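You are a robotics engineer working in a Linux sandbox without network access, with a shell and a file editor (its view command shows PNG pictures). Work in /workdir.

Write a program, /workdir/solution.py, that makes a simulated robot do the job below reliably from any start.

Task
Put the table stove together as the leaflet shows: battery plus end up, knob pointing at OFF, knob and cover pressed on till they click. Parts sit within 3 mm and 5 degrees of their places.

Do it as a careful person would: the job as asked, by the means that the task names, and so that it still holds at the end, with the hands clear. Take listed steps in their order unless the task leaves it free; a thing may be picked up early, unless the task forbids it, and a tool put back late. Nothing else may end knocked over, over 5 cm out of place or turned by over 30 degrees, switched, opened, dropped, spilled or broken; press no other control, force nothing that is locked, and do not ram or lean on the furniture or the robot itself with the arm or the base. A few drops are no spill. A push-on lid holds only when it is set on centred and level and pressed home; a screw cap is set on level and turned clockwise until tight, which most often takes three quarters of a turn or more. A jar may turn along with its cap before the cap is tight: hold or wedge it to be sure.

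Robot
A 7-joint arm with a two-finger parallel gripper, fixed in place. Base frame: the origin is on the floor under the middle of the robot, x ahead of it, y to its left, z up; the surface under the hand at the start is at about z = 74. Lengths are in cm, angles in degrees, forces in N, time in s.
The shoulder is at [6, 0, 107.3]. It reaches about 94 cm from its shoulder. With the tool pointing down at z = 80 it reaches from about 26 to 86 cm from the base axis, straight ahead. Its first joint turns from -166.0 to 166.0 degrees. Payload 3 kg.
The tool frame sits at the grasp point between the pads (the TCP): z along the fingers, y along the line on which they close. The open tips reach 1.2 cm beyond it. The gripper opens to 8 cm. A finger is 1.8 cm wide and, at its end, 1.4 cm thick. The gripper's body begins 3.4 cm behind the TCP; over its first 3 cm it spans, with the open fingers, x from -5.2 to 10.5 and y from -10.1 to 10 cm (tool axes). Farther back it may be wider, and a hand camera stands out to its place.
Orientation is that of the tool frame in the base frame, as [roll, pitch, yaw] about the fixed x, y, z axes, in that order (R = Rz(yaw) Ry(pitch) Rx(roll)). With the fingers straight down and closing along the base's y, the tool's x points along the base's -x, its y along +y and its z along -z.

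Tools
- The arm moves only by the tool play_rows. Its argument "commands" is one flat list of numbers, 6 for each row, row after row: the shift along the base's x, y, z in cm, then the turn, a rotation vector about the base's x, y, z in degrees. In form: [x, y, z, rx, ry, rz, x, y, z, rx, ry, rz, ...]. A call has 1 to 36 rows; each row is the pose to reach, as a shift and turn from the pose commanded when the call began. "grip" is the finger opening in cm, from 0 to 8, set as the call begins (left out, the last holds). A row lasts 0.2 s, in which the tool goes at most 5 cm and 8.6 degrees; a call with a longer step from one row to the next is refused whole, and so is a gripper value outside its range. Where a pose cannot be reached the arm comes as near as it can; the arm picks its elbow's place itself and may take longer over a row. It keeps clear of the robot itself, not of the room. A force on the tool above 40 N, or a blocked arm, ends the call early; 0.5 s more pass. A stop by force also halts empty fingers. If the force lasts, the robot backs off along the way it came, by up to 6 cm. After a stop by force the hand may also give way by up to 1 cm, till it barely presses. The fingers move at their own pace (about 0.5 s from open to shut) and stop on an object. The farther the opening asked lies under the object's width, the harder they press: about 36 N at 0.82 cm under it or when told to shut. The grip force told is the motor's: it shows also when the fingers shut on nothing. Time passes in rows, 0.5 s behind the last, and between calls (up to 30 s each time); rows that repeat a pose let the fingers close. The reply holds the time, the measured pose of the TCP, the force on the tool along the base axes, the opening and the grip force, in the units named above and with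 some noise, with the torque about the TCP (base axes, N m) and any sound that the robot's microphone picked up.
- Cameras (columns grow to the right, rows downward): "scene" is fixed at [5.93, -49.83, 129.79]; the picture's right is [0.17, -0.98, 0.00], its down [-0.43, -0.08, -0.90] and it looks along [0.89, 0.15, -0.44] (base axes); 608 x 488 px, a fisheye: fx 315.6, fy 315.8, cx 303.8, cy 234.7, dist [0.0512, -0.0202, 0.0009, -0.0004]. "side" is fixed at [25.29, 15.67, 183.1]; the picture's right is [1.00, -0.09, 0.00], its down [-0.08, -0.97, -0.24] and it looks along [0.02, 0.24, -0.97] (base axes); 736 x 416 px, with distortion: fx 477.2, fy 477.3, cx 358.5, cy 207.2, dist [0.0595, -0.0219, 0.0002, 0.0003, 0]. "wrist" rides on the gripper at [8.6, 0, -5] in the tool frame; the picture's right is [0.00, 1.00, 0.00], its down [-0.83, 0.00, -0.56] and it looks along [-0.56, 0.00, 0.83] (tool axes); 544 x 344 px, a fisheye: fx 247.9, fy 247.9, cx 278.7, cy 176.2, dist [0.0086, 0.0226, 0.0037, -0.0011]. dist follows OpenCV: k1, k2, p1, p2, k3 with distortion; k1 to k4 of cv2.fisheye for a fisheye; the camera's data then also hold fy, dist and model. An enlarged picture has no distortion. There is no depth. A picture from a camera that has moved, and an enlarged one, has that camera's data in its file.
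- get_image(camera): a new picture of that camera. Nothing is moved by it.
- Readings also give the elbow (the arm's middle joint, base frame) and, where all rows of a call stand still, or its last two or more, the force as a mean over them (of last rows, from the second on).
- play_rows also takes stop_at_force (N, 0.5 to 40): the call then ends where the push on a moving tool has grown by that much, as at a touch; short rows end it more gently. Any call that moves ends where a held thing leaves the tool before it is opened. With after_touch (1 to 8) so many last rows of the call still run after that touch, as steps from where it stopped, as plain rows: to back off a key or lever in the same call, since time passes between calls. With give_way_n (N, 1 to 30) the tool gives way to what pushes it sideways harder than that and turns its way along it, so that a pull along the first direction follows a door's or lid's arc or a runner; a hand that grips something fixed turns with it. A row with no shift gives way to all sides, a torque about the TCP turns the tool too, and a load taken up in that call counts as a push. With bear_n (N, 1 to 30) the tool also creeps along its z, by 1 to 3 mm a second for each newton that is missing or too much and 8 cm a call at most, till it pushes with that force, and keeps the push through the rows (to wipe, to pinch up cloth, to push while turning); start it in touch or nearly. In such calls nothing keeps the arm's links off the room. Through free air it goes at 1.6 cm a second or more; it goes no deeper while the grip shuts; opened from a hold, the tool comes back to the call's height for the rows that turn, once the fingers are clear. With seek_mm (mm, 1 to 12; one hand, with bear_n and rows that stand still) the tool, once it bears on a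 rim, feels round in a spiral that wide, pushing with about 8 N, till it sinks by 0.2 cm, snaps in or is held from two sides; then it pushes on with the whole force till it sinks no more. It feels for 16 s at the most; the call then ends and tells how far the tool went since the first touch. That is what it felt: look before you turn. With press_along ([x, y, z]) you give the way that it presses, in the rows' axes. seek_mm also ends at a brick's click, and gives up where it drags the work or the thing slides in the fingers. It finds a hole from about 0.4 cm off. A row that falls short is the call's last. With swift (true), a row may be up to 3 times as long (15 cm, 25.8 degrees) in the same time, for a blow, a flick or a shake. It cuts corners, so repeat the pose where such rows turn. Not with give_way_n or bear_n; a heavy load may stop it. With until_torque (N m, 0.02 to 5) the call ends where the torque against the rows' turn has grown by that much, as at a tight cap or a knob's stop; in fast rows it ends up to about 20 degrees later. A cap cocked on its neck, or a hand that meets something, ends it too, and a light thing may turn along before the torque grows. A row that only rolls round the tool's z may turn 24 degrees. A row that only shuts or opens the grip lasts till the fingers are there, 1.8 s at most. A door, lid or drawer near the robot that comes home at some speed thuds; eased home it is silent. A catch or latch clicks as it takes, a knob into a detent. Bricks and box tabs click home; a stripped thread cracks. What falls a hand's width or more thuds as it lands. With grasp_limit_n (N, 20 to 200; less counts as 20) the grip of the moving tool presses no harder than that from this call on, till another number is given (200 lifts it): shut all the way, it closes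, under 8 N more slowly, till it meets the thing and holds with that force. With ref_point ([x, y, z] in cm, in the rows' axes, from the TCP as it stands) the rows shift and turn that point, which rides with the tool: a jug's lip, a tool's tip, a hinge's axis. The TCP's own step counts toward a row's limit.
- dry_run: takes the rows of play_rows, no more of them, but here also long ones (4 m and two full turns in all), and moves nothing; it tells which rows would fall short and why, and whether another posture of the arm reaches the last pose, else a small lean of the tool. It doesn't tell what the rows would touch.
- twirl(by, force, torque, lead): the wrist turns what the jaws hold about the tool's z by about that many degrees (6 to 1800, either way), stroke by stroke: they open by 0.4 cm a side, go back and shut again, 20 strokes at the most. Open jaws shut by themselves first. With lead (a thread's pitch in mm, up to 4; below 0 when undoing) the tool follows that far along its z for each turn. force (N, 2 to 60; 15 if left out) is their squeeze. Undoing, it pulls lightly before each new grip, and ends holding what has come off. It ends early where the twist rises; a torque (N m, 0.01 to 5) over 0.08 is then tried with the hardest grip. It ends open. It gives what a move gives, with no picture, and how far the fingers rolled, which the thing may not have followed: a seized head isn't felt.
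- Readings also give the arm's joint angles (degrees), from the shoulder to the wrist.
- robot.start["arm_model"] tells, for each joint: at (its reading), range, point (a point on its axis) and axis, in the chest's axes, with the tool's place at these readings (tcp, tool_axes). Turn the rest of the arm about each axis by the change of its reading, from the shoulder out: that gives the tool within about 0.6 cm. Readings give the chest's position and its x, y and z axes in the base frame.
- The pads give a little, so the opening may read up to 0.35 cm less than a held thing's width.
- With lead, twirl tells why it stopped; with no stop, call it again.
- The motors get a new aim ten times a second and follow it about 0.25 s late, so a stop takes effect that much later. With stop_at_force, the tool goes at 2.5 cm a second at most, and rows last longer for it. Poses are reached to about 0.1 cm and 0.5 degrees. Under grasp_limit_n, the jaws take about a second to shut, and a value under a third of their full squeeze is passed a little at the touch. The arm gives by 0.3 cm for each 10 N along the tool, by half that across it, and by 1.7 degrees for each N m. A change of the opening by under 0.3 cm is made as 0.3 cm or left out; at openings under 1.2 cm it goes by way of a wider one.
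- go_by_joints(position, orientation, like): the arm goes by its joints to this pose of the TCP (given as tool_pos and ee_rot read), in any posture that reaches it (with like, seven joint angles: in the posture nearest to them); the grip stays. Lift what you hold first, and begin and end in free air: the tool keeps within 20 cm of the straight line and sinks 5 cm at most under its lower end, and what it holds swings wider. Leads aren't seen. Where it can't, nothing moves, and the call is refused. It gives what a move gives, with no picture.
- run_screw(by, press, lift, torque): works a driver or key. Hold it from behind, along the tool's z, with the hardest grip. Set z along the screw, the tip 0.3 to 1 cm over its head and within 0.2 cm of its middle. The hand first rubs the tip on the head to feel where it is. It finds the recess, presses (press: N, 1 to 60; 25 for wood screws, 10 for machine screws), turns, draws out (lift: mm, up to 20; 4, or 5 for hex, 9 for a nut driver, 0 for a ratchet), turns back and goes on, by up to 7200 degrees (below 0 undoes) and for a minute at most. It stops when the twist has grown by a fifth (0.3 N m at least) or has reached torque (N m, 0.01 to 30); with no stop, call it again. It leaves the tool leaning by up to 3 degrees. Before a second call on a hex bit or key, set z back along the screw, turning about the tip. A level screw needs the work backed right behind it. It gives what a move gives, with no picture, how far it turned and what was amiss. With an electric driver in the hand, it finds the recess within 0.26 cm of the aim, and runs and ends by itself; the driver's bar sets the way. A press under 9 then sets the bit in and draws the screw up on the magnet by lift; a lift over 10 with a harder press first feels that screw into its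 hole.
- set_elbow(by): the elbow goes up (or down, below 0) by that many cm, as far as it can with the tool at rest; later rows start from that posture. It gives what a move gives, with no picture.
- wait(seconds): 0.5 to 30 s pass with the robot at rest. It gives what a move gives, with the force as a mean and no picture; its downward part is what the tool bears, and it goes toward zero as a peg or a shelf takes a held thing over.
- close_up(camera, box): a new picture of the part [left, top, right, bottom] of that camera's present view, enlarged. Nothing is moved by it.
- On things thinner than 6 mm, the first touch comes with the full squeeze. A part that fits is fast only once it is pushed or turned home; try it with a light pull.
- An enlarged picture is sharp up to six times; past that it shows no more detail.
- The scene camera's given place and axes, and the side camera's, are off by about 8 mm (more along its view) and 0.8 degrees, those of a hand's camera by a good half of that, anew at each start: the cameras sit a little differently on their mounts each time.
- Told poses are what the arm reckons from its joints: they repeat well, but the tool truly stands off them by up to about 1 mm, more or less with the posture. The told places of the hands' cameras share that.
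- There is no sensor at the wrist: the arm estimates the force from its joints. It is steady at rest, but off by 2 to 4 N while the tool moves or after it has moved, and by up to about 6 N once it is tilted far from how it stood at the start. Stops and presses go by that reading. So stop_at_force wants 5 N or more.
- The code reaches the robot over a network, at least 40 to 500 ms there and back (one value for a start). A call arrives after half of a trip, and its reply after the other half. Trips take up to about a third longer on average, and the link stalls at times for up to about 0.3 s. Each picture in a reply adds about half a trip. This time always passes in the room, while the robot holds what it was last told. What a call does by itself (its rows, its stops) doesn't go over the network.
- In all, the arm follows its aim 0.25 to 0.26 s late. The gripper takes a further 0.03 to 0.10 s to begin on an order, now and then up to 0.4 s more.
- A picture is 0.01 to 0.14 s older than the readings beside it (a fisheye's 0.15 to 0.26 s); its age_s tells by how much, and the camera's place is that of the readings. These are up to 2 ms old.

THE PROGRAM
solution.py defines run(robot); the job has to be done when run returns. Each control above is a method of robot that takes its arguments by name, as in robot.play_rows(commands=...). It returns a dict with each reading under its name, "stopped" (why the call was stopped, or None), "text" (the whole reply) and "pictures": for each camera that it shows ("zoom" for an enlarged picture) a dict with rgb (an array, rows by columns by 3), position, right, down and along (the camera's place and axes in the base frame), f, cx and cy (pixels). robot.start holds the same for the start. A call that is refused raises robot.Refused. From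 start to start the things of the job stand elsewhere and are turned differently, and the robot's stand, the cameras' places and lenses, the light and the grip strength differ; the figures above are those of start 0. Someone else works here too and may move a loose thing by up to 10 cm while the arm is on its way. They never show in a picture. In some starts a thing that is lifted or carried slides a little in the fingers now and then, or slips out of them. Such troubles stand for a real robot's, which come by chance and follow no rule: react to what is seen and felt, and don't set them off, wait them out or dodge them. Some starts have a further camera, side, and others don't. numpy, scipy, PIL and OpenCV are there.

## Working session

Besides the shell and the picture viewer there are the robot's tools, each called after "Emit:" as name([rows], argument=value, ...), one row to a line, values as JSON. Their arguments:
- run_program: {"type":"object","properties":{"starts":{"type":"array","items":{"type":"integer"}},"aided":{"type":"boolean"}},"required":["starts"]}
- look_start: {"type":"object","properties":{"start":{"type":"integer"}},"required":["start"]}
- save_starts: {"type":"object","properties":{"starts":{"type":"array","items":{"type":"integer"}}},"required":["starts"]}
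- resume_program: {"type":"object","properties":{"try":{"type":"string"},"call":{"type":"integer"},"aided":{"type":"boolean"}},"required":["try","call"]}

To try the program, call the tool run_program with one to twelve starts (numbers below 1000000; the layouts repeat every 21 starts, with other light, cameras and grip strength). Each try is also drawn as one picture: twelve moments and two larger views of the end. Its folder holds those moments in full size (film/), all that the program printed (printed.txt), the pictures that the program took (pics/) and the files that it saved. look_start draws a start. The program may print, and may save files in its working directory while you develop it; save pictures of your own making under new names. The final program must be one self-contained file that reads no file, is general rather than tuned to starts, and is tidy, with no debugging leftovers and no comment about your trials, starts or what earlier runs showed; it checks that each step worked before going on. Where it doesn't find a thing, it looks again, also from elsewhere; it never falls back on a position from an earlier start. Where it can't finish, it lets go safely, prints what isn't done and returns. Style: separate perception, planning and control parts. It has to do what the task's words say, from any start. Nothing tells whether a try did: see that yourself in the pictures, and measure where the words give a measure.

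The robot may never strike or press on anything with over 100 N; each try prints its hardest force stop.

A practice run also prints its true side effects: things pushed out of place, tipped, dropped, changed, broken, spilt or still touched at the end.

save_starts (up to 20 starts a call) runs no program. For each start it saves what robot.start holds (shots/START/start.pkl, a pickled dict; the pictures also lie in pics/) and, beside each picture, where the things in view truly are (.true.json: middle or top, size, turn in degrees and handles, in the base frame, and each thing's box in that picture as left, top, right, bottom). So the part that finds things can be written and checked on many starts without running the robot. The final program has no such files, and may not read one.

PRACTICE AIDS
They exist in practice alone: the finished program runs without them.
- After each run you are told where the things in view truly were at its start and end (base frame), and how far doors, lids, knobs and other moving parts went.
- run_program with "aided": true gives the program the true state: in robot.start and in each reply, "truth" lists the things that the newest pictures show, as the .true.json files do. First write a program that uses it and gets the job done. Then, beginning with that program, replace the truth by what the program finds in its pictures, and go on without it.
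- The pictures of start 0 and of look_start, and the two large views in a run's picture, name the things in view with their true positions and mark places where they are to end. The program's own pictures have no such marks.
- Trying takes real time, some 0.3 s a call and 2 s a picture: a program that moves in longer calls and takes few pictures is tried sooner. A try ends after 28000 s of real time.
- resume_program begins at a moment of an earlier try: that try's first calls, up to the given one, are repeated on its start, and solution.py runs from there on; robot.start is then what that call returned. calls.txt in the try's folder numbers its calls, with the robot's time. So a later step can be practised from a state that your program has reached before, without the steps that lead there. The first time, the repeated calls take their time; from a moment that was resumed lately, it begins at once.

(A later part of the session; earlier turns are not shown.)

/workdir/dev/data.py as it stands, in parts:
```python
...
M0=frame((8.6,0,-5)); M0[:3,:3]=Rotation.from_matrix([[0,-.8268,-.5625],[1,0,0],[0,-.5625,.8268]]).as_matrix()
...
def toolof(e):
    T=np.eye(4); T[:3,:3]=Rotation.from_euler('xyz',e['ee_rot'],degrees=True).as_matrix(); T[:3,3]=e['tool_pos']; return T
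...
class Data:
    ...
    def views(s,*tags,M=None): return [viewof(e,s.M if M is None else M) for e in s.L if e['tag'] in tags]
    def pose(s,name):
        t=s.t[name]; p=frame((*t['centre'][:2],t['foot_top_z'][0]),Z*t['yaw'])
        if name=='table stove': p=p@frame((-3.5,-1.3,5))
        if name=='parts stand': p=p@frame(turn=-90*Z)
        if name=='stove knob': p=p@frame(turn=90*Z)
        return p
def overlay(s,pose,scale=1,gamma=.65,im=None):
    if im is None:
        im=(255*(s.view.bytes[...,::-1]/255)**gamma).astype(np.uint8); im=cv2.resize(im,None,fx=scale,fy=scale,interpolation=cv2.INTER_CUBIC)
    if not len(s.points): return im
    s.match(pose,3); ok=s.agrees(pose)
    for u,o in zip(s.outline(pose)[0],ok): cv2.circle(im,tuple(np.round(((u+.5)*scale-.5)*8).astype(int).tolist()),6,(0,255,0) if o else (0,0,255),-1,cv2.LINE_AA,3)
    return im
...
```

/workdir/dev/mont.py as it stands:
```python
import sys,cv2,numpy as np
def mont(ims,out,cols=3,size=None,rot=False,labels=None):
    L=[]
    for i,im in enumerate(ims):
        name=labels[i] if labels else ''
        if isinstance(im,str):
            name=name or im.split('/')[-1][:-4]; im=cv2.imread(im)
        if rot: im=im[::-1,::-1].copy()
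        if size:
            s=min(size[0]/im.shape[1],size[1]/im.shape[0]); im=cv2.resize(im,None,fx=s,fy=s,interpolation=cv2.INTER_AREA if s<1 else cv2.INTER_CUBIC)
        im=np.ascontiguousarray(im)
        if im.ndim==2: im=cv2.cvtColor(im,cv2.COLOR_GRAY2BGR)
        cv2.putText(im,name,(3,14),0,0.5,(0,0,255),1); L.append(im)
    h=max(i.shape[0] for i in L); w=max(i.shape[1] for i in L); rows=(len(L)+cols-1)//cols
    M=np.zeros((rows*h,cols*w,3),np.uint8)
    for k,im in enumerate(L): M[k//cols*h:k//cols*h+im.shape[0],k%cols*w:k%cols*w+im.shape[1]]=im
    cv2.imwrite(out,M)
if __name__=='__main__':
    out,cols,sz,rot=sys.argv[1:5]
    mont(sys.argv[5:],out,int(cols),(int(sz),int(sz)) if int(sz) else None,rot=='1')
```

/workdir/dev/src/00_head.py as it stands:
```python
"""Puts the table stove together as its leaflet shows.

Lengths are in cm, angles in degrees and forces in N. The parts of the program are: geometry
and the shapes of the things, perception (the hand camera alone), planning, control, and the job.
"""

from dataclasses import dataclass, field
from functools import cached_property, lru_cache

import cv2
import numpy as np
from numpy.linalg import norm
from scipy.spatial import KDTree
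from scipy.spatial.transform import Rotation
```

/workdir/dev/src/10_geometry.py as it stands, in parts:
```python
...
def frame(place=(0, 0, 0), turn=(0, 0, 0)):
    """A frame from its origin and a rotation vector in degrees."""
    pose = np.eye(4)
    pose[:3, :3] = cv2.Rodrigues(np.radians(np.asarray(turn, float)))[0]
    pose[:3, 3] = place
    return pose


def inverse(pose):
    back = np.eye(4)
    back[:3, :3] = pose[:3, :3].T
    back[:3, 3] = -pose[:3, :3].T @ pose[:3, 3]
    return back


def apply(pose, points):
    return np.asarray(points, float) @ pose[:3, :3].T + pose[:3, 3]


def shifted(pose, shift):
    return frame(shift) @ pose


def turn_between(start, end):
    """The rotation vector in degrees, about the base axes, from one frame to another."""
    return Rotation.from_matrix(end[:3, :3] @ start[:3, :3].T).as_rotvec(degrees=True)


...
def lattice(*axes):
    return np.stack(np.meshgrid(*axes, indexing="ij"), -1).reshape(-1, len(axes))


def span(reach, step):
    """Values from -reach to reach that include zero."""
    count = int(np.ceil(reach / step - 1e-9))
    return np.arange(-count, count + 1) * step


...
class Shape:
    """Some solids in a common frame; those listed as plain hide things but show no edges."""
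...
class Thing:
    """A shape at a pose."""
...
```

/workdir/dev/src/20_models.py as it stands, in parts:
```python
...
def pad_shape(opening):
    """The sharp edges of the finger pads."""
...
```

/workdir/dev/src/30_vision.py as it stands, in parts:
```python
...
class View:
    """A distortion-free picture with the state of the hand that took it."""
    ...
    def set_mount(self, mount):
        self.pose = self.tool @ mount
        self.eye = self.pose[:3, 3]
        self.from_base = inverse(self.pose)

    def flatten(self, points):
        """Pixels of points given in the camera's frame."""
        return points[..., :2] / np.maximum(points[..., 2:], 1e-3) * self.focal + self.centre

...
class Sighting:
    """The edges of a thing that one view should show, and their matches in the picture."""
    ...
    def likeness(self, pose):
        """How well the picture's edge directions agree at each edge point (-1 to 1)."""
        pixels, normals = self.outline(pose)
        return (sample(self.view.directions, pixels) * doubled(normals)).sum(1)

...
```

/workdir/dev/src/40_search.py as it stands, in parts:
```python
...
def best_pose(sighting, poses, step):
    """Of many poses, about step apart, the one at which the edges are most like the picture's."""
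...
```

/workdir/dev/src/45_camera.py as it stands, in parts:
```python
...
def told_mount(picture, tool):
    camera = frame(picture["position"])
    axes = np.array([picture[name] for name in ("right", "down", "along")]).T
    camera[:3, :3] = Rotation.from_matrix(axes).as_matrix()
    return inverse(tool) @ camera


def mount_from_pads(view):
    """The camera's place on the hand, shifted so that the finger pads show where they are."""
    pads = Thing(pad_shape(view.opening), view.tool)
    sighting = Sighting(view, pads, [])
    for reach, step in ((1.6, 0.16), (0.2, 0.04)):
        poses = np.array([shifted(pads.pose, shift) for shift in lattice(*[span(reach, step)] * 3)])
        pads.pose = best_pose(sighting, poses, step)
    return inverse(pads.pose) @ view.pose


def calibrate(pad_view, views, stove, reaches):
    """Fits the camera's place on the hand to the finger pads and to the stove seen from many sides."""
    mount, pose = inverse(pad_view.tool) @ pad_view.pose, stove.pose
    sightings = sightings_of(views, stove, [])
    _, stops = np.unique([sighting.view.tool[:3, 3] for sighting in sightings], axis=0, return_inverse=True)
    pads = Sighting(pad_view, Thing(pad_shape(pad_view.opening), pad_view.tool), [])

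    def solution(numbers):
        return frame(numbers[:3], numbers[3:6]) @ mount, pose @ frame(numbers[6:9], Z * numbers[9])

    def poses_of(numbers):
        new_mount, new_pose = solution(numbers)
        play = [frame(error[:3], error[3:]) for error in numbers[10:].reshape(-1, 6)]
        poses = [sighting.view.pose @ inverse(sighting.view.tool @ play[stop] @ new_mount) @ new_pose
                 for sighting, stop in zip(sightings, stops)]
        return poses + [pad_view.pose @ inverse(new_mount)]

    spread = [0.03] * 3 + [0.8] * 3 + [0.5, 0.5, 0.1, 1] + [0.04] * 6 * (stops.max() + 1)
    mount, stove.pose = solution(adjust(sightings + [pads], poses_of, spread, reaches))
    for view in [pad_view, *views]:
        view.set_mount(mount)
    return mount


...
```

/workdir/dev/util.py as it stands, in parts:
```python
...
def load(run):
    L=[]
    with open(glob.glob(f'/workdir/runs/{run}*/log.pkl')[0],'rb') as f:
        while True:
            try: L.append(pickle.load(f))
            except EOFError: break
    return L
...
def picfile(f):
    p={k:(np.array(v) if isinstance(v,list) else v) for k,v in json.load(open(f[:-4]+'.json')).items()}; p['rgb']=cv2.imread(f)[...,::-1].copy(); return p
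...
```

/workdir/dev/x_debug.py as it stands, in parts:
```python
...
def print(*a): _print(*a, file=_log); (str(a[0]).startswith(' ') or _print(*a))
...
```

```bash
cd /workdir && cat dev/src/80_scout.py dev/src/90_job.py dev/x_debug.py dev/build.sh dev/data.py dev/t_cal.py dev/all.sh dev/t_hunt.py
```

```text
# ======================================================================================
# Looking round: perception that needs the arm to move
# ======================================================================================

UPRIGHT = np.eye(4)
LOOSE_PARTS = (PAN, RING, BATTERY, CAP, COVER, KNOB, HEAD, PROBE, IGNITER)


class Scout:
    """Finds the things and keeps the world up to date."""

    def __init__(self, arm, camera, planner, world):
        self.arm, self.camera, self.planner, self.world = arm, camera, planner, world
        self.kinematics = planner.kinematics

    def stand_at(self, azimuth, radius=36.0):
        """Goes high over everything to a place from which the camera looks outward."""
        goal = tool_pose(self.kinematics.place(azimuth, radius, TABLE + 38), azimuth)
        middle = (self.arm.aim + goal)[:3, 3] / 2
        bow = heading_vector(self.kinematics.azimuth(middle)) * max(radius - self.kinematics.radius(middle), 0)
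        self.arm.go(self.planner.crossing(self.arm.aim, goal, TABLE + 31, bow))

    def panorama(self, azimuths, radius=36.0):
        """A wide view and two sharper ones from each stop."""
        box, views = self.camera.box, []
        for azimuth in sorted(azimuths, reverse=bool(self.kinematics.azimuth(self.arm.aim[:3, 3]) > np.mean(azimuths))):
            self.stand_at(azimuth, radius)
            views.append(self.camera.take(box(0, -4, 37), box(0, -19, 21.5), box(0, 12, 18.5)))
        return [stop[0] for stop in views], [view for stop in views for view in stop[1:]]

    def find_stove(self):
        ahead = self.kinematics.azimuth(self.arm.tool[:3, 3])
        for swing in (0, -25, 25, -50, 50, -70, 70):
            self.stand_at(ahead + swing)
            view, = self.camera.take(self.camera.box(0, -4, 37))
            places = self.kinematics.place(ahead + swing, 55, TABLE + PLATE) + lattice(*[span(42, 0.3)] * 2, [0])
            for _, base in hunt([view], BURNER_BASE, [UPRIGHT], places, 0.3, self.world)[:2]:
                turns = spun(STOVE, UPRIGHT, 0.6)
                for _, pose in sweep(view, STOVE, turns, base.pose[None, :3, 3], 0.5, np.ones_like(view.rgb[..., 0])):
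                    stove = Thing(STOVE, pose)
                    if fit([view], stove, [], (1, 1, 0.5, 0.5, 0.5, 2)) > 0.5:
                        return stove
        raise Setback("the stove is nowhere to be seen")

    def survey(self):
        """Finds the table and all things on it, and measures the camera's place on the way."""
        camera, world = self.camera, self.world
        pad_view, = camera.take(camera.box(0, 26, 33))
        camera.mount = mount_from_pads(pad_view)
        pad_view.set_mount(camera.mount)
        stove = self.find_stove()
        stove.pose = frame((*stove.pose[:2, 3], TABLE + PLATE), Z * bearing(stove.pose[:3, 0]))
        wide, sharp = self.panorama(self.kinematics.azimuth(stove.middle) + np.linspace(-52, 48, 6))
        for reaches in ((14, 8), (4, 2)):
            camera.mount = calibrate(pad_view, wide + sharp, stove, reaches)
        world.table = table = find_table(wide, self.kinematics.shoulder)
        world.things.append(stove)
        stand = hunt(wide, STAND, spun(STAND, UPRIGHT, 0.6), table.places(0.6, 6), 0.6, world)[0][1]
        world.things += [stand, *(Thing(FIN, stand.pose @ holder) for holder in HOLDERS)]
        facing = spun(LEAFLET, UPRIGHT, 1.2, bearing(table.pose[:3, 0]) - 90, 40)
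        world.things.append(hunt(wide, LEAFLET, facing, table.places(1.0, 8), 1.0, world)[0][1])
        for shape in LOOSE_PARTS:
            rests = [UPRIGHT] if is_round(shape) else spun(shape, UPRIGHT, 0.6)
            views = sharp + wide if shape is PAN else sharp
            world.things.append(hunt(views, shape, rests, world.vacant(table.places(0.2)), 0.2, world)[0][1])

    def look_at(self, thing, reach, axes=None, margin=1.2):
        """Fits a thing to a close picture from where the hand is; returns its likeness."""
        views = self.camera.take(self.camera.box_round(thing.skin(1.0), margin))
        return track(views, thing, self.world.without(thing), reach, axes)

    def look_at_stove(self, seat):
        """Fits the stove so that it is most exact at the seat; returns its likeness."""
        stove, camera = self.world.get(STOVE), self.camera
        centre = apply(stove.pose, (*seat[:2, 3], 1))
        views = camera.take(camera.box(0, -4, 37), camera.box_round(centre, 5.5))
        return fit(views, stove, self.world.without(stove), (0.3, 0.3, 0.05, 0.05, 0.05, 0.5), (7, 3, 2), frame(centre))


# ======================================================================================
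# The job
# ======================================================================================

STANDING = (1.2, 1.2, 0.04, 0.1, 0.1, 12)
IN_HAND = (0.8, 0.04, 0.8, 3, 14, 4)
SEATED = (0.3, 0.3, 0.6, 2, 2, 5)


class Job:
    def __init__(self, robot):
        self.world = World()
        self.arm = Arm(robot)
        self.planner = Planner(Kinematics(robot.start), self.world)
        self.scout = Scout(self.arm, Camera(robot, self.arm), self.planner, self.world)
        self.fitted = {}

    def seat(self, step):
        return self.world.get(STOVE).pose @ step.seat

    def travel(self, goal, load=None):
        self.arm.go(self.planner.way(self.arm.aim, goal, self.arm.opening, load))

    def pick(self, step, part):
        arm = self.arm
        grip, part.pose, opening = self.planner.grasp(part, raised(self.seat(step), step.short), [])
        self.travel(raised(part.pose @ grip.tool, HOVER))
        arm.set_fingers(opening)
        if self.scout.look_at(part, STANDING) < 0.25:
            raise Setback("gone")
        arm.trim(part.pose @ grip.tool)
        self.scout.look_at(part, STANDING)
        arm.set_fingers(0)
        self.scout.look_at(part, IN_HAND, arm.tool)
        held = inverse(arm.tool) @ part.pose
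        arm.go([raised(arm.aim, 3)], 0.6)
        part.pose = arm.tool @ held
        self.scout.look_at(part, IN_HAND, arm.tool)
        return Grip(inverse(part.pose) @ arm.tool, grip.width, 0)

    def place(self, step, part, grip):
        arm = self.arm
        seat = inverse(self.world.get(STOVE).pose) @ self.planner.landing(part, grip, raised(self.seat(step), step.short + 0.1))[1]
        seat = raised(seat, -0.1)
        stove = self.world.get(STOVE)
        hover = max(step.depth - step.short + 3, 6.5 * (part.shape is PAN))
        self.travel(raised(stove.pose @ seat @ grip.tool, hover), part)
        part.pose = arm.tool @ inverse(grip.tool)
        self.scout.look_at(part, IN_HAND, arm.tool)
        grip.tool = inverse(part.pose) @ arm.tool
        self.scout.look_at_stove(seat)
        goal = stove.pose @ seat @ grip.tool
        entry = step.depth - step.short + 0.4
        arm.trim(raised(goal, entry))
        arm.follow([raised(arm.aim, -entry - 0.1)], 0.12, stop_at_force=7)
        print('   gap', (arm.tool - goal)[:3, 3].round(2))
        if step.clicks:
            arm.follow([raised(arm.aim, -2)], 0.06, stop_at_force=24)
            print('   gap', (arm.tool - goal)[:3, 3].round(2))
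            arm.follow([raised(arm.aim, max(0, arm.force[2]) * 0.03)], 0.3)
        arm.set_fingers(spread_for(grip.width, 0.45))
        arm.go([raised(arm.aim, HOVER)], 1.0)
        part.pose = self.seat(step)
        self.scout.look_at(part, SEATED)

    def run(self):
        self.scout.survey()
        for step in STEPS:
            part = next(thing for thing in self.world.things if thing.shape is step.shape and thing not in self.fitted.values())
            self.place(step, part, self.pick(step, part))
            self.fitted[step] = part


def run(robot):
    Job(robot).run()


# ---- development only ----
import sys as _sys, time as _time, os as _os, pickle as _pickle
np.set_printoptions(precision=2, suppress=True, linewidth=200)
_log = open('trace.txt', 'w', buffering=1); _N = [0, 0]; _print = print
def print(*a): _print(*a, file=_log); (str(a[0]).startswith(' ') or _print(*a))
class _Rob:
    def __init__(s, r): s.r = r; s.start = r.start; s.Refused = r.Refused; s.truth = []
    def __getattr__(s, n):
        def f(**k):
            r = getattr(s.r, n)(**k); _N[0] += 1
            if r.get('truth'): s.truth = r['truth']
            if n == 'play_rows' or (n == 'wait' and any('sound' in x or 'heard' in x for x in r)):
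                o = {a: b for a, b in k.items() if a != 'commands'}
                ex = {a: b for a, b in r.items() if a not in ('t', 'tool_pos', 'ee_rot', 'force', 'wrist_torque', 'gripper_width', 'grip_force', 'joint angles', 'elbow', 'chest position', 'chest axes', 'text', 'pictures', 'truth') and b and 'mean' not in a}
                print(f" > {_N[0]} t={r['t']:.0f} n={len(k.get('commands', [])) // 6}", o or '', np.array(r['tool_pos']), 'F', np.round(r['force'], 1), 'w', r['gripper_width'], r['grip_force'], ex or '')
            return r
        return f
def _overlay(views, thing, screens):
    _os.makedirs('ov', exist_ok=True)
    for k, s in enumerate(sightings_of(views, thing, screens)):
        im = (255 * (s.view.bytes[..., ::-1] / 255) ** .7).astype(np.uint8).copy(); s.match(thing.pose, 3)
        for u, o in zip(s.outline(thing.pose)[0], s.agrees(thing.pose)): cv2.circle(im, tuple(np.round(u * 8).astype(int).tolist()), 8, (0, 255, 0) if o else (0, 0, 255), -1, cv2.LINE_AA, 3)
        cv2.imwrite(f'ov/{_N[0]:03d}_{k}.jpg', im)
def _spy(fn, only=None):
    def g(views, thing, screens, *a, **k):
        if _N[1] or _sys._getframe(1).f_code.co_name in ('hunt',): return fn(views, thing, screens, *a, **k)
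        _N[1] = 1; p = thing.pose; r = fn(views, thing, screens, *a, **k); _N[1] = 0; T = views[0].tool
        tr = [t for t in _R[0].truth if thing.shape.name in t['name'] and (t['name'] != 'battery cover' or thing.shape is COVER) and (t['name'] != 'stove knob' or thing.shape is KNOB)]
        mid = apply(thing.pose, (3.5, 1.3, -1.5)) if thing.shape is STOVE else thing.middle
        tr = min(tr, key=lambda t: norm(mid - t['centre'])) if tr else None
        print(f"  L {_N[0]} {thing.shape.name} {r:.2f} moved(tool)", (thing.pose - p)[:3, 3] @ T[:3, :3], (turn_between(p, thing.pose) @ T[:3, :3]).round(1), *(('err', mid - tr['centre'], 'yaw', tr['yaw'], 'tilt', tr['tilt'], round(lean_of(thing.pose), 1)) if tr else ()))
        _overlay(views[:2], thing, screens)
        with open('looks.pkl', 'ab') as f: _pickle.dump(dict(n=_N[0], fn=fn.__name__, name=thing.shape.name, before=p, after=thing.pose, args=a, r=r, truth=tr, screens=[(s.shape.name, s.pose) for s in screens],
            views=[dict(png=cv2.imencode('.png', v.bytes)[1], f=v.focal, cx=v.centre[0] + .5, cy=v.centre[1] + .5, tool=v.tool, opening=v.opening, mount=inverse(v.tool) @ v.pose) for v in views[:3]]), f)
        return r
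    return g
track = _spy(track); fit = _spy(fit); _R = []; _run = run
def _timed(cls, name):
    fn = getattr(cls, name)
    def g(*a, **k):
        t = _time.process_time(); r = fn(*a, **k); t = _time.process_time() - t
        if name == 'grasp':
            T = r[1] @ r[0].tool; print(f"  G {a[1].shape.name} cost {r[0].cost:.1f} w {r[0].width} open {r[2]:.1f} roll {a[0].kinematics.roll(T):.0f} pitch {np.degrees(np.arcsin(-T[2,0])):.0f} ({t:.1f}s)")
        elif t > 3: print(f'  T {name} {t:.1f}s')
        return r
    setattr(cls, name, g)
_timed(Planner, 'grasp'); _timed(Planner, 'way'); _timed(Scout, 'survey')
def run(robot):
    _R.append(_Rob(robot)); t = _time.time(); _run(_R[0]); print(f'real {_time.time() - t:.0f}s cpu {_time.process_time():.0f}s')
#!/bin/bash
# usage: build.sh [extra files]; concatenates the sources
cd /workdir; cat dev/src/*.py "$@" > solution.py; python -c "import ast;ast.parse(open('solution.py').read())" && wc -l solution.py
from util import *
import os,time
for f in sorted(glob.glob('/workdir/dev/src/*.py')): exec(compile(open(f).read(),f,'exec'))
M0=frame((8.6,0,-5)); M0[:3,:3]=Rotation.from_matrix([[0,-.8268,-.5625],[1,0,0],[0,-.5625,.8268]]).as_matrix()
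RUNS=['010_start0']+[f'011_start{s}' for s in range(22,32)]+[f'012_start{s}' for s in range(32,42)]
def toolof(e):
    T=np.eye(4); T[:3,:3]=Rotation.from_euler('xyz',e['ee_rot'],degrees=True).as_matrix(); T[:3,3]=e['tool_pos']; return T
def viewof(e,M=M0): return View(pic(e),toolof(e),e['gripper_width'],M)
class Data:
    def __init__(s,i):
        s.run=RUNS[i]; s.L=[e for e in load(s.run) if 'pic' in e]; s.T=pickle.load(open(f'/workdir/runs/{s.run}/truth.pkl','rb')); s.t={t['name']:t for t in s.T}
        s.start=pickle.load(open(f'/workdir/runs/{s.run}/start.pkl','rb'))
        f=f'/workdir/tmp/mount{i}.npy'; s.M=np.load(f) if os.path.exists(f) else M0
    def views(s,*tags,M=None): return [viewof(e,s.M if M is None else M) for e in s.L if e['tag'] in tags]
    def pose(s,name):
        t=s.t[name]; p=frame((*t['centre'][:2],t['foot_top_z'][0]),Z*t['yaw'])
        if name=='table stove': p=p@frame((-3.5,-1.3,5))
        if name=='parts stand': p=p@frame(turn=-90*Z)
        if name=='stove knob': p=p@frame(turn=90*Z)
        return p
def overlay(s,pose,scale=1,gamma=.65,im=None):
    if im is None:
        im=(255*(s.view.bytes[...,::-1]/255)**gamma).astype(np.uint8); im=cv2.resize(im,None,fx=scale,fy=scale,interpolation=cv2.INTER_CUBIC)
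    if not len(s.points): return im
    s.match(pose,3); ok=s.agrees(pose)
    for u,o in zip(s.outline(pose)[0],ok): cv2.circle(im,tuple(np.round(((u+.5)*scale-.5)*8).astype(int).tolist()),6,(0,255,0) if o else (0,0,255),-1,cv2.LINE_AA,3)
    return im
KINDS={'igniter':IGNITER,'flame probe':PROBE,'burner head':HEAD,'drip pan':PAN,'flame ring':RING,'centre cap':CAP,'battery':BATTERY,'battery cover':COVER,'stove knob':KNOB,'parts stand':STAND,'table stove':STOVE,'leaflet':LEAFLET}
from data import *
O=[]
for i in range(21):
    t=time.time(); D=Data(i); P=D.pose('table stove'); F=D.views('fingers',M=M0)[0]; M1=mount_from_pads(F); F.set_mount(M1)
    V=D.views('wide','near','far',M=M1); st=Thing(STOVE,shifted(P,(.3,-.2,0)))
    calibrate(F,V,st,(12,6)); M2=calibrate(F,V,st,(4,2)); P2=st.pose
    V+=D.views('cal',M=M2); calibrate(F,V,st,(6,4)); M3=calibrate(F,V,st,(3,2)); np.save(f'/workdir/tmp/mount{i}.npy',M3)
    d=M2@inverse(M3); O.append([*(M1@inverse(M3))[:3,3],*d[:3,3],*(apply(d,Z*8)-Z*8),*turn_between(M3,M2),*(P2-P)[:3,3],*(st.pose-P)[:3,3]])
O=np.array(O); print(O.mean(0),O.std(0),abs(O).max(0),sep='\n'); print(time.time()-t)
#!/bin/bash
cd /workdir/dev; export OMP_NUM_THREADS=1 OPENBLAS_NUM_THREADS=1; rm -f /workdir/tmp/fp/*
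python $1 $(seq 0 2 20) > /tmp/o1 2>&1 & python $1 $(seq 1 2 20) > /tmp/o2 2>&1; wait; sort -n /tmp/o1 /tmp/o2
from data import *
import data
I=np.eye(4)
for i in map(int,sys.argv[1:]):
    D=Data(i); W=World(); wide=D.views('wide'); fine=D.views('near','far'); W.table=find_table(wide,np.array([6.,0,0])); o=f'{i:2d} '; t0=time.time()
    def rep(n,F,t):
        global o
        P=D.pose(n); good=[f for f in F if norm((f[1].pose-P)[:3,3])<(1 if n=='leaflet' else .35)]; bad=[f for f in F if norm((f[1].pose-P)[:3,3])>1.5]
        ok=good and F[0] is good[0]
        o+=f"{'' if ok else '!!'}{n.split()[-1][:3]} {good[0][0]*100 if good else 0:.0f}/{bad[0][0]*100 if bad else 0:.0f} "+(f"({time.time()-t:.0f}s) " if time.time()-t>2 else '')
        if not ok or (bad and bad[0][0]>good[0][0]-.1):
            for f in bad[:1]+[(0,Thing(KINDS[n],P))]:
                S=sorted(sightings_of(fine,f[1],W.things),key=lambda s:-s.share)[:1]
                for sg in S:
                    im=overlay(sg,f[1].pose,2,1); u=(sg.view.pixels(f[1].middle)*2).astype(int).clip(90,998); cv2.imwrite(f'/workdir/tmp/fp/{i}{n[:3]}{int(f[0]>0)}.png',im[u[1]-90:u[1]+90,u[0]-90:u[0]+90])
        W.things.append(F[0][1] if ok else Thing(KINDS[n],P))
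    t=time.time(); F=hunt(wide,BURNER_BASE,[I],W.table.places(.3,9)+Z*PLATE,.3,W)
    v=max(wide,key=lambda v:-norm(v.pixels(F[0][1].middle)-v.centre)); th=Thing(STOVE,next(sweep(v,STOVE,spun(STOVE,I,.7),F[0][1].pose[None,:3,3],.5,np.ones((544,544),'f')))[1]); rep('table stove',[(fit(wide,th,[]),th)]+F[1:],t)
    t=time.time(); rep('parts stand',hunt(wide,STAND,spun(STAND,I,.6),W.table.places(.6,6),.6,W),t)
    W.things+=[Thing(FIN,W.get(STAND).pose@h) for h in HOLDERS]
    t=time.time(); rep('leaflet',hunt(wide,LEAFLET,spun(LEAFLET,I,1.2,bearing(W.table.pose[:3,0])-90,40),W.table.places(1.,8),1.,W),t)
    for n in('drip pan','flame ring','battery','centre cap','battery cover','stove knob','burner head','flame probe','igniter'):
        k=KINDS[n]; t=time.time(); P=W.vacant(W.table.places(.2)); P=P[P[:,2]<77]
        rep(n,hunt(fine+(wide if k is PAN else []),k,spun(k,I,.4) if k is KNOB else [I],P,.2,W),t)
    print(o,f'{time.time()-t0:.0f}s',flush=True)
```

```bash
cd /workdir && cat dev/util.py | head -60; ls runs/014_start0 runs/014_start0/pics | head -80; cat runs/014_start0/trace.txt | cut -c1-220 | head -60; cat runs/014_start0/calls.txt | head -20
```

```text
import pickle,cv2,numpy as np,glob,json,sys
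sys.path.insert(0,'/workdir/dev')
from mont import mont
np.set_printoptions(precision=3,suppress=True,linewidth=170)
def load(run):
    L=[]
    with open(glob.glob(f'/workdir/runs/{run}*/log.pkl')[0],'rb') as f:
        while True:
            try: L.append(pickle.load(f))
            except EOFError: break
    return L
def pic(e):
    p=dict(e['pic']); p['rgb']=cv2.imread(p['file'])[...,::-1].copy(); return p
def picfile(f):
    p={k:(np.array(v) if isinstance(v,list) else v) for k,v in json.load(open(f[:-4]+'.json')).items()}; p['rgb']=cv2.imread(f)[...,::-1].copy(); return p
def rect(p,o,ex,ey,xr,yr,res,grid=1):
    from xlib import project
    xs=np.arange(xr[0],xr[1],res); ys=np.arange(yr[1],yr[0],-res)
    X=np.asarray(o)+xs[None,:,None]*np.asarray(ex)+ys[:,None,None]*np.asarray(ey)
    u=project(p,X.reshape(-1,3)).reshape(len(ys),len(xs),2).astype(np.float32)
    im=cv2.remap(p['rgb'][...,::-1].copy(),u[...,0],u[...,1],cv2.INTER_CUBIC)
    im=(255*(im/255.)**0.6).astype(np.uint8)
    if grid:
        for x in np.arange(np.ceil(xr[0]),xr[1],grid):
            for y in np.arange(np.ceil(yr[0]),yr[1],grid):
                cv2.circle(im,(int(round((x-xr[0])/res)),int(round((yr[1]-y)/res))),2 if (x%5==0 and y%5==0) else 1,(0,255,0) if (x%5==0 or y%5==0) else (255,0,0),-1)
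    return im
runs/014_start0:
calls.txt
film
film.png
looks.pkl
ov
pics
printed.txt
solution.py
trace.txt

runs/014_start0/pics:
000_scene.json
000_scene.png
000_side.json
000_side.png
000_wrist.json
000_wrist.png
001_zoom.json
001_zoom.png
004_zoom.json
004_zoom.png
008_zoom.json
008_zoom.png
009_zoom.json
009_zoom.png
010_zoom.json
010_zoom.png
014_zoom.json
014_zoom.png
015_zoom.json
015_zoom.png
016_zoom.json
016_zoom.png
020_zoom.json
020_zoom.png
021_zoom.json
021_zoom.png
022_zoom.json
022_zoom.png
025_zoom.json
025_zoom.png
026_zoom.json
026_zoom.png
027_zoom.json
027_zoom.png
031_zoom.json
031_zoom.png
032_zoom.json
032_zoom.png
033_zoom.json
033_zoom.png
036_zoom.json
036_zoom.png
037_zoom.json
037_zoom.png
038_zoom.json
038_zoom.png
040_zoom.json
040_zoom.png
042_zoom.json
042_zoom.png
043_zoom.json
043_zoom.png
049_zoom.json
049_zoom.png
056_zoom.json
056_zoom.png
060_zoom.json
060_zoom.png
063_zoom.json
063_zoom.png
067_zoom.json
067_zoom.png
069_zoom.json
069_zoom.png
070_zoom.json
070_zoom.png
082_zoom.json
082_zoom.png
 > 3 t=4 n=12  [ 32.27  24.53 111.95] F [-1.3 -0.3  0.2] w 8.0 0.1 {"joints allow a turn about the tool's z of": [140.0, -270.0]}
  L 5 stove 0.88 moved(tool) [-0.2   0.19  0.53] [ 0.4  0.  -0.8] err [ 0.38 -0.31 -0.5 ] yaw -52.0 tilt 0 0.4
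 > 6 t=10 n=13  [ 41.87   2.89 112.03] F [-0.8 -0.7  1.5] w 8.0 0.1 {"joints allow a turn about the tool's z of": [180.0, -270.0]}
 > 11 t=14 n=9  [ 38.69  14.96 111.95] F [-0.5 -0.4  0.4] w 8.0 0.0 {"joints allow a turn about the tool's z of": [130.0, -270.0]}
 > 16 t=17 n=9  [ 31.53  25.25 111.96] F [-0.3  0.  -0.6] w 8.0 0.0 {"joints allow a turn about the tool's z of": [140.0, -270.0]}
 > 21 t=21 n=9  [ 21.37  32.55 112.01] F [-0.9 -1.4 -0.5] w 8.0 0.0 {"joints allow a turn about the tool's z of": [140.0, -270.0]}
 > 26 t=25 n=9  [  9.33  35.85 112.01] F [0.  0.3 0.2] w 8.0 0.0 {"joints allow a turn about the tool's z of": [140.0, -250.0]}
 > 31 t=28 n=9  [ -3.09  34.81 112.  ] F [-0.5 -0.7  0.2] w 8.0 0.1 {"joints allow a turn about the tool's z of": [10.0, -240.0]}
  T survey 45.6s
  G igniter cost 0.0 w 1.18 open 3.0 roll -89 pitch -0 (0.4s)
 > 40 t=66 n=22  [40.38 20.41 84.94] F [-1.1 -0.8  0.3] w 8.0 0.0 {"joints allow a turn about the tool's z of": [210.0, -110.0]}
 > 41 t=67 n=4  [40.36 20.43 84.95] F [-1.2 -0.7  0.5] w 8.0 0.0 {"joints allow a turn about the tool's z of": [210.0, -110.0]}
 > 42 t=69 n=4 {'grip': 2.98} [40.36 20.43 84.95] F [-1.2 -0.8  0.5] w 2.96 0.1 {"joints allow a turn about the tool's z of": [210.0, -110.0]}
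  L 44 igniter 0.48 moved(tool) [-0.48 -0.11 -0.  ] [0.  0.  9.7] err [0.14 0.19 0.05] yaw 52.0 tilt 0 0.0
 > 45 t=75 n=20 {'stop_at_force': 8} [40.19 20.89 76.97] F [-0.1 -0.9 -0.9] w 2.96 0.0 {"joints allow a turn about the tool's z of": [250.0, -180.0]}
 > 47 t=77 n=2  [40.24 20.9  76.92] F [-0.2 -0.3 -1.1] w 2.96 0.1 {"joints allow a turn about the tool's z of": [250.0, -180.0]}
  L 50 igniter 0.45 moved(tool) [ 0.09 -0.02  0.  ] [ 0. -0. -0.] err [0.18 0.12 0.05] yaw 52.0 tilt 0 0.0
 > 51 t=81 n=4 {'grip': 0} [40.24 20.9  76.92] F [ 0.  -0.4 -1. ] w 1.12 36.0 {"joints allow a turn about the tool's z of": [250.0, -180.0]}
  L 53 igniter 0.06 moved(tool) [ 0.01 -0.01  0.07] [0.3 0.8 0. ] err [-0.02  0.03 -0.12] yaw 52.0 tilt 1 0.8
 > 54 t=85 n=9  [40.23 20.9  79.9 ] F [ 0.1 -0.9 -0.3] w 1.12 35.7 {"joints allow a turn about the tool's z of": [250.0, -180.0]}
  L 56 igniter 0.16 moved(tool) [-1.19 -0.07 -0.25] [  1.3 -12.4   3.3] err [-0.27  0.7   0.16] yaw 52.0 tilt 1 11.7
 > 57 t=90 n=16  [30.27 44.45 86.33] F [ 0.3 -0.3  0.3] w 1.12 35.9 {"joints allow a turn about the tool's z of": [180.0, -190.0]}
  L 59 igniter 0.11 moved(tool) [-0.03 -0.02  0.04] [0.3 0.2 0.5] err [ 0.12  0.79 -0.07] yaw 27.0 tilt 12 0.3
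  L 62 stove 0.53 moved(tool) [-0.12  0.19 -0.11] [-0.1  0.   0.2] err [ 0.25  0.09 -0.25] yaw -52.0 tilt 0 0.0
 > 63 t=95 n=8 {'stop_at_force': 8} [30.13 44.52 83.89] F [-0.7  0.1 -1.3] w 1.12 36.4 {"joints allow a turn about the tool's z of": [180.0, -220.0]}
 > 65 t=97 n=2  [30.13 44.52 83.89] F [-0.7  0.1 -1.3] w 1.12 35.8 {"joints allow a turn about the tool's z of": [180.0, -220.0]}
 > 67 t=99 n=2  [30.11 44.62 83.87] F [-1.1 -0.7 -1. ] w 1.12 36.0 {"joints allow a turn about the tool's z of": [180.0, -220.0]}
 > 68 t=103 n=16 {'stop_at_force': 7} [30.18 44.53 82.35] F [-1.6 -1.5  1.2] w 1.12 36.3 {'stopped': "stopped in row 15: the force on the tool changed by as much as was asked; the commanded pose now lies on the row's lin
   gap [ 0.03 -0.03  0.25]
 > 69 t=104 n=4 {'grip': 2.08} [30.16 44.6  82.36] F [-1.1 -0.6  0.9] w 2.08 0.0 {"joints allow a turn about the tool's z of": [180.0, -220.0]}
 > 70 t=107 n=12  [30.16 44.57 90.33] F [ 0.1 -0.4  0. ] w 2.08 0.1 {"joints allow a turn about the tool's z of": [170.0, -190.0]}
  L 72 igniter 0.13 moved(tool) [0.14 0.1  0.64] [ 0.2 -0.2  0.1] err [-0.75  1.85  0.8 ] yaw -8.0 tilt 90 0.2
  G flame probe cost 4.0 w 0.6 open 2.4 roll -16 pitch -0 (2.1s)
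 > 73 t=115 n=17  [63.86 32.6  86.98] F [ 0. -1. -1.] w 2.08 0.1 {"joints allow a turn about the tool's z of": [160.0, -220.0]}
 > 74 t=116 n=4 {'grip': 2.4} [63.86 32.59 86.98] F [-0.1 -1.  -1. ] w 2.4 0.0 {"joints allow a turn about the tool's z of": [160.0, -220.0]}
  L 76 flame probe 0.76 moved(tool) [-0.32  0.23  0.01] [ 0.  -0.1 11.9] err [ 0.33 -0.18 -0.01] yaw -123.0 tilt 0 0.0
 > 77 t=122 n=20 {'stop_at_force': 8} [63.91 32.98 78.95] F [-1.1 -0.6  0.7] w 2.4 0.1 {"joints allow a turn about the tool's z of": [150.0, -230.0]}
 > 79 t=124 n=2  [63.91 32.98 78.96] F [-1.1 -0.6  0.8] w 2.4 0.1 {"joints allow a turn about the tool's z of": [150.0, -230.0]}
 > 81 t=126 n=2  [63.93 32.89 78.97] F [-0.7  0.2  0.8] w 2.4 0.0 {"joints allow a turn about the tool's z of": [150.0, -230.0]}
  L 85 flame probe 0.47 moved(tool) [ 0.04 -0.02 -0.  ] [ 0.   0.  -0.1] err [ 0.31 -0.22 -0.01] yaw -123.0 tilt 0 0.0
 > 86 t=130 n=4 {'grip': 0} [63.93 32.89 78.98] F [-0.6  0.1  1.3] w 0.48 35.8 {"joints allow a turn about the tool's z of": [150.0, -230.0]}
  L 88 flame probe 0.29 moved(tool) [ 1.15 -0.14 -0.96] [ 1.4  7.6 -3.8] err [-0.56 -0.53  0.93] yaw -123.0 tilt 1 7.7
 > 89 t=134 n=9  [63.96 32.93 82.01] F [-1.1 -0.7 -0.6] w 0.48 36.5 {"joints allow a turn about the tool's z of": [150.0, -230.0]}
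  L 93 flame probe 0.39 moved(tool) [-1.16 -0.06  0.98] [ 0.1 -9.  -3.2] err [ 0.16 -0.1   0.  ] yaw -123.0 tilt 1 2.6
 > 94 t=141 n=18  [32.3  42.52 88.46] F [-0.2 -0.9  0.1] w 0.48 36.0 {"joints allow a turn about the tool's z of": [170.0, -190.0]}
  L 96 flame probe 0.49 moved(tool) [-0.23 -0.04  0.3 ] [ 0.3  3.3 -3. ] err [ 0.28  0.32 -0.36] yaw -81.0 tilt 3 3.1
  L 99 stove 0.84 moved(tool) [-0.03  0.06  0.01] [-0.   0.1 -0.1] err [ 0.21  0.14 -0.25] yaw -52.0 tilt 0 0.1
 > 100 t=146 n=8 {'stop_at_force': 8} [32.13 42.07 86.26] F [-0.4  0.3  0.4] w 0.48 36.2 {"joints allow a turn about the tool's z of": [170.0, -190.0]}
 > 102 t=148 n=2  [32.13 42.07 86.26] F [-0.3  0.3  0.5] w 0.48 36.0 {"joints allow a turn about the tool's z of": [170.0, -190.0]}
 > 104 t=150 n=2  [32.14 41.97 86.22] F [-0.1 -0.2  0.2] w 0.48 35.8 {"joints allow a turn about the tool's z of": [170.0, -190.0]}
 > 105 t=153 n=16 {'stop_at_force': 7} [32.14 42.03 84.39] F [0.  0.  0.3] w 0.48 36.6 {"joints allow a turn about the tool's z of": [180.0, -230.0]}
   gap [-0.    0.02 -0.06]
 > 106 t=155 n=4 {'grip': 1.5} [32.15 42.05 84.28] F [-0.3 -0.4 -0.6] w 1.48 0.1 {"joints allow a turn about the tool's z of": [180.0, -230.0]}
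 > 107 t=158 n=12  [32.14 41.95 92.31] F [-1.3 -1.   1. ] w 1.48 0.0 {"joints allow a turn about the tool's z of": [140.0, -190.0]}
  L 109 flame probe 0.79 moved(tool) [-0.01  0.04 -0.11] [-0.  -0.2 -0. ] err [ 0.24  0.15 -0.15] yaw -84.0 tilt 0 0.1
  G burner head cost 0.0 w 5.4 open 7.2 roll -14 pitch -0 (0.1s)
 > 110 t=163 n=15  [ 5.4  50.96 85.05] F [-0.3  0.2  0.4] w 1.48 0.2 {"joints allow a turn about the tool's z of": [150.0, -230.0]}
 > 111 t=165 n=4 {'grip': 7.2} [ 5.4  50.96 85.06] F [-0.4  0.2  0.4] w 7.24 0.1 {"joints allow a turn about the tool's z of": [150.0, -230.0]}
  L 113 burner head 0.60 moved(tool) [-0.26  0.19  0.03] [ 0.  -0.   4.4] err [ 0.17  0.25 -0.05] yaw 6.0 tilt 0 0.0
 > 114 t=170 n=20 {'stop_at_force': 8} [ 5.17 51.2  76.99] F [-0.1  0.3  0.3] w 7.24 0.0 {"joints allow a turn about the tool's z of": [130.0, -240.0]}
1 0.1 s close_up
2 1.1 s wait
3 4.5 s play_rows
4 4.5 s close_up
5 5.6 s wait
6 9.9 s play_rows
7 10.0 s close_up
8 10.1 s close_up
9 10.2 s close_up
10 11.3 s wait
11 13.6 s play_rows
12 13.7 s close_up
13 13.8 s close_up
14 13.9 s close_up
15 14.9 s wait
16 17.3 s play_rows
17 17.4 s close_up
18 17.4 s close_up
19 17.5 s close_up
20 18.6 s wait
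```

View /workdir/start0/pics/000_wrist.png

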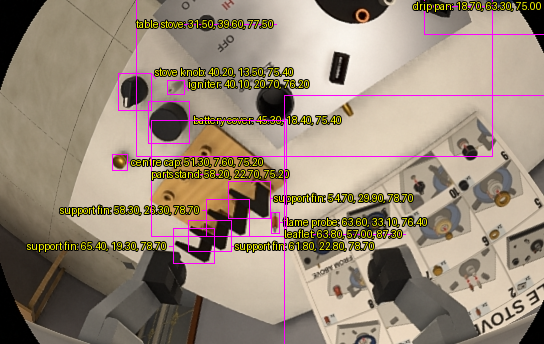

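```bash
cd /workdir/dev && cat ../runs/014_start0/pics/001_zoom.json; cat > t.py <<'E'
from data import *
D=Data(0)
st=D.start
tool=toolof(st)
p=picfile('/workdir/runs/014_start0/pics/001_zoom.png')
pw=picfile('/workdir/runs/014_start0/pics/000_wrist.png')
Mt=told_mount(pw,tool)
print('told',Mt[:3,3],turn_between(D.M,Mt)); print('true',D.M[:3,3]); print('M0',turn_between(D.M,M0))
print('zoom told', told_mount(p,tool)[:3,3], turn_between(Mt,told_mount(p,tool)))
v=View(p,tool,8.0,Mt)
M1=mount_from_pads(v); print('pads',M1[:3,3])
v.set_mount(M1)
im=overlay(Sighting(v,Thing(pad_shape(8.0),tool),[]),tool,1)
F=D.views('fingers',M=Mt)[0]; M2=mount_from_pads(F); print('offline',M2[:3,3],F.focal,F.size,F.opening); F.set_mount(M2)
im2=overlay(Sighting(F,Thing(pad_shape(F.opening),F.tool),[]),F.tool,1)
cv2.imwrite('/workdir/tmp/a.png',im); cv2.imwrite('/workdir/tmp/b.png',im2)
L=[]
with open('/workdir/runs/014_start0/looks.pkl','rb') as f:
    while True:
        try: L.append(pickle.load(f))
        except EOFError: break
M=L[2]['views'][0]['mount']; print('used',M[:3,3],turn_between(D.M,M))
E
python t.py; python mont.py /workdir/tmp/m.png 2 700 0 /workdir/tmp/a.png /workdir/tmp/b.png
```

```text
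{"position": [33.45, 33.54, 106.5], "right": [-0.0012, 1.0, -0.0019], "down": [0.8265, 0.0021, 0.5629], "along": [0.5629, -0.0008, -0.8265], "f": 354.5, "cx": 272.3, "cy": 214.5, "age_s": 0.174}told [ 8.44 -0.02 -4.93] [ 0.622  0.248 -0.596]
true [ 8.421  0.11  -4.803]
M0 [ 0.515  0.252 -0.525]
zoom told [ 8.43 -0.02 -4.92] [-0.    -0.024 -0.   ]
pads [ 8.04 -0.18 -4.57]
offline [ 8.444  0.093 -4.81 ] 331.9 [544 544] 8.0
used [ 8.089 -0.038 -4.622] [0.064 0.195 0.535]
```

View /workdir/tmp/m.png

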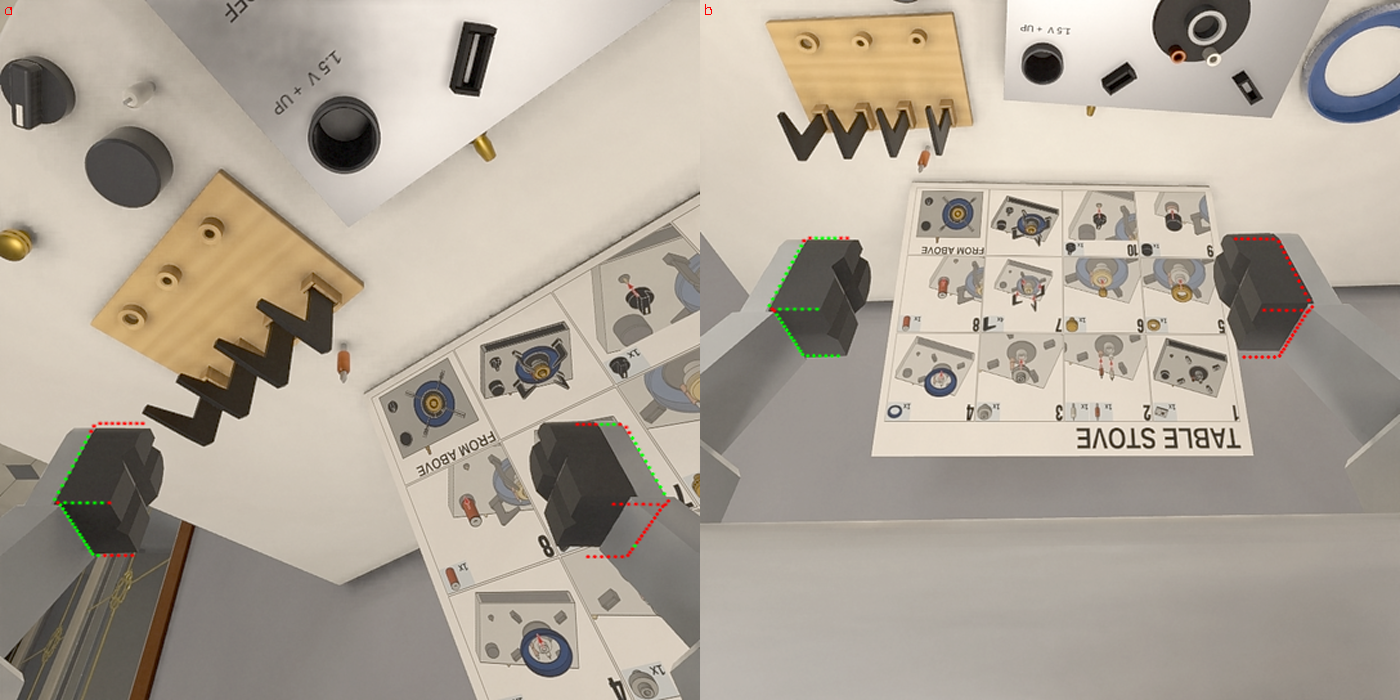

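```bash
cd /workdir/dev && python - <<'E'
import re
s=open('src/45_camera.py').read()
a=s.index('def mount_from_pads'); b=s.index('def calibrate')
s=s[:a]+'''def mount_from_pads(view):
    """The camera's place on the hand, changed so that each finger pad shows where it is."""
    mount, points, pixels = inverse(view.tool) @ view.pose, [], []
    poses = np.array([shifted(view.tool, view.pose[:3, :2] @ shift) for shift in lattice(*[span(1.8, 0.05)] * 2)])
    for pad in pad_shape(view.opening).solids:
        sighting = Sighting(view, Thing(Shape("pad", "black", [pad]), view.tool), [])
        points.append(sighting.points.mean(0))
        pixels.append(view.pixels(apply(best_pose(sighting, poses, 0.1), points[-1])))

    def misses(numbers):
        shown = view.flatten(apply(inverse(mount @ frame(numbers[:3], numbers[3:])), points))
        return np.concatenate([(shown - pixels).ravel(), numbers])

    numbers = least_squares(misses, np.zeros(6)).x
    return mount @ frame(numbers[:3], numbers[3:])


'''+s[b:]
open('src/45_camera.py','w').write(s)
s=open('src/00_head.py').read()
s=s.replace('from scipy.spatial import KDTree','from scipy.optimize import least_squares\nfrom scipy.spatial import KDTree')
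open('src/00_head.py','w').write(s)
E
cat > t.py <<'E'
from data import *
for i in range(21):
    D=Data(i); Mt=told_mount(D.start['pictures']['wrist'],toolof(D.start))
    W=D.views('wide',M=Mt); w=W[0]
    v=View(dict(rgb=np.mean([x.bytes for x in W],0),f=w.focal,cx=w.centre[0]+.5,cy=w.centre[1]+.5),w.tool,8.0,Mt)
    def err(M): return norm(apply(M@inverse(D.M),[(0,4.5,0),(0,-4.5,0)])-[(0,4.5,0),(0,-4.5,0)],axis=1).max()
    t=time.time(); M=mount_from_pads(v); t=time.time()-t
    v.set_mount(M); s=Sighting(v,Thing(pad_shape(8.0),v.tool),[])
    print(i,len(W),round(w.focal),(D.M-Mt)[:3,3],turn_between(Mt,D.M),f'{err(M):.3f} like {s.likeness(v.tool).mean():.2f} share {s.share:.2f}',np.array([err(mount_from_pads(x)) for x in W]),round(t,1))
    if i==0: cv2.imwrite('/workdir/tmp/a.png',overlay(s,v.tool,1))
E
python t.py
```

```text
Traceback (most recent call last):
  File "/workdir/dev/t.py", line 3, in <module>
    D=Data(i); Mt=told_mount(D.start['pictures']['wrist'],toolof(D.start))
                             ~~~~~~~^^^^^^^^^^^^
KeyError: 'pictures'
```

```bash
cd /workdir/dev && sed -i "s#told_mount(D.start\['pictures'\]\['wrist'\]#told_mount(picfile(f'/workdir/runs/{D.run}/pics/000_wrist.png')#" t.py && python t.py
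```

```text
0 7 298 [-0.019  0.13   0.127] [-0.622 -0.248  0.596] 0.036 like 0.93 share 1.00 [0.036 0.036 0.036 0.036 0.036 0.036 0.036] 0.2
1 7 298 [-0.827  0.005 -0.308] [0.488 0.28  0.184] 0.076 like 0.88 share 1.00 [0.076 0.076 0.076 0.076 0.076 0.076 0.076] 0.2
2 6 298 [ 0.008 -0.235 -0.293] [ 0.192 -0.26   0.172] 0.091 like 0.86 share 1.00 [0.091 0.091 0.091 0.091 0.091 0.091] 0.2
3 7 298 [ 0.129 -0.35   0.141] [ 0.073 -0.046  0.216] 0.058 like 0.93 share 1.00 [0.058 0.058 0.058 0.058 0.058 0.058 0.058] 0.2
4 7 298 [-0.169  0.312 -0.385] [-0.046 -0.245 -0.4  ] 0.036 like 0.87 share 1.00 [0.086 0.036 0.036 0.036 0.086 0.132 0.072] 0.2
5 7 298 [-0.123  0.027  0.056] [ 0.263  0.231 -0.024] 0.054 like 0.93 share 1.00 [0.024 0.024 0.024 0.024 0.024 0.054 0.054] 0.2
6 7 298 [0.111 0.156 0.578] [0.166 0.035 0.041] 0.074 like 0.84 share 1.00 [0.075 0.075 0.075 0.075 0.075 0.075 0.075] 0.2
7 7 298 [ 0.648 -0.03  -0.534] [0.163 0.816 0.093] 0.121 like 0.78 share 1.00 [0.121 0.121 0.121 0.129 0.129 0.121 0.121] 0.2
8 7 298 [-0.405  0.098 -0.034] [-0.157  0.211  0.302] 0.025 like 0.91 share 1.00 [0.025 0.025 0.025 0.025 0.025 0.025 0.025] 0.2
9 6 298 [-0.085  0.629  0.227] [0.361 0.126 0.202] 0.064 like 0.91 share 1.00 [0.063 0.063 0.079 0.063 0.073 0.073] 0.2
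10 6 298 [ 0.787  0.663 -1.093] [ 0.351 -0.053  0.017] 0.293 like 0.42 share 1.00 [0.295 0.295 1.093 0.216 0.304 0.237] 0.2
11 7 298 [ 0.365 -0.12  -0.312] [ 0.396 -0.201 -0.307] 0.058 like 0.86 share 1.00 [0.069 0.069 0.069 0.069 0.058 0.069 0.069] 0.2
12 7 298 [ 0.023 -0.298 -0.632] [ 0.234 -0.197 -0.172] 0.120 like 0.89 share 1.00 [0.118 0.108 0.107 0.118 0.108 0.118 0.118] 0.2
13 7 298 [ 0.478  0.018 -0.608] [-0.156  0.102  0.116] 0.087 like 0.74 share 1.00 [0.144 0.088 0.088 0.088 0.098 0.098 0.088] 0.2
14 7 298 [ 0.189  0.166 -0.517] [-0.326  0.028  0.204] 0.105 like 0.80 share 1.00 [0.105 0.105 0.105 0.115 0.105 0.105 0.105] 0.2
15 6 298 [ 0.775 -0.21  -1.354] [ 0.092 -0.087 -0.273] 0.300 like 0.33 share 1.00 [0.22  0.288 0.3   2.607 1.471 0.288] 0.2
16 6 298 [-0.161 -0.157  0.004] [-0.345 -0.238  0.103] 0.049 like 0.93 share 1.00 [0.049 0.049 0.027 0.027 0.049 0.049] 0.2
17 7 298 [-0.261 -0.26  -0.361] [ 0.069 -0.155 -0.044] 0.039 like 0.90 share 1.00 [0.039 0.038 0.039 0.039 0.039 0.039 0.039] 0.2
18 6 298 [-0.024 -0.486 -0.009] [-0.051  0.408  0.039] 0.049 like 0.93 share 1.00 [0.025 0.025 0.025 0.049 0.049 0.049] 0.2
19 6 298 [-0.257  0.315 -0.353] [ 0.385  0.011 -0.26 ] 0.051 like 0.89 share 1.00 [0.063 0.051 0.051 0.051 0.051 0.051] 0.2
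20 7 298 [ 0.03  -0.246 -0.887] [-0.009  0.226 -0.194] 0.077 like 0.88 share 1.00 [0.078 0.078 0.078 0.078 0.078 0.078 0.078] 0.2
```

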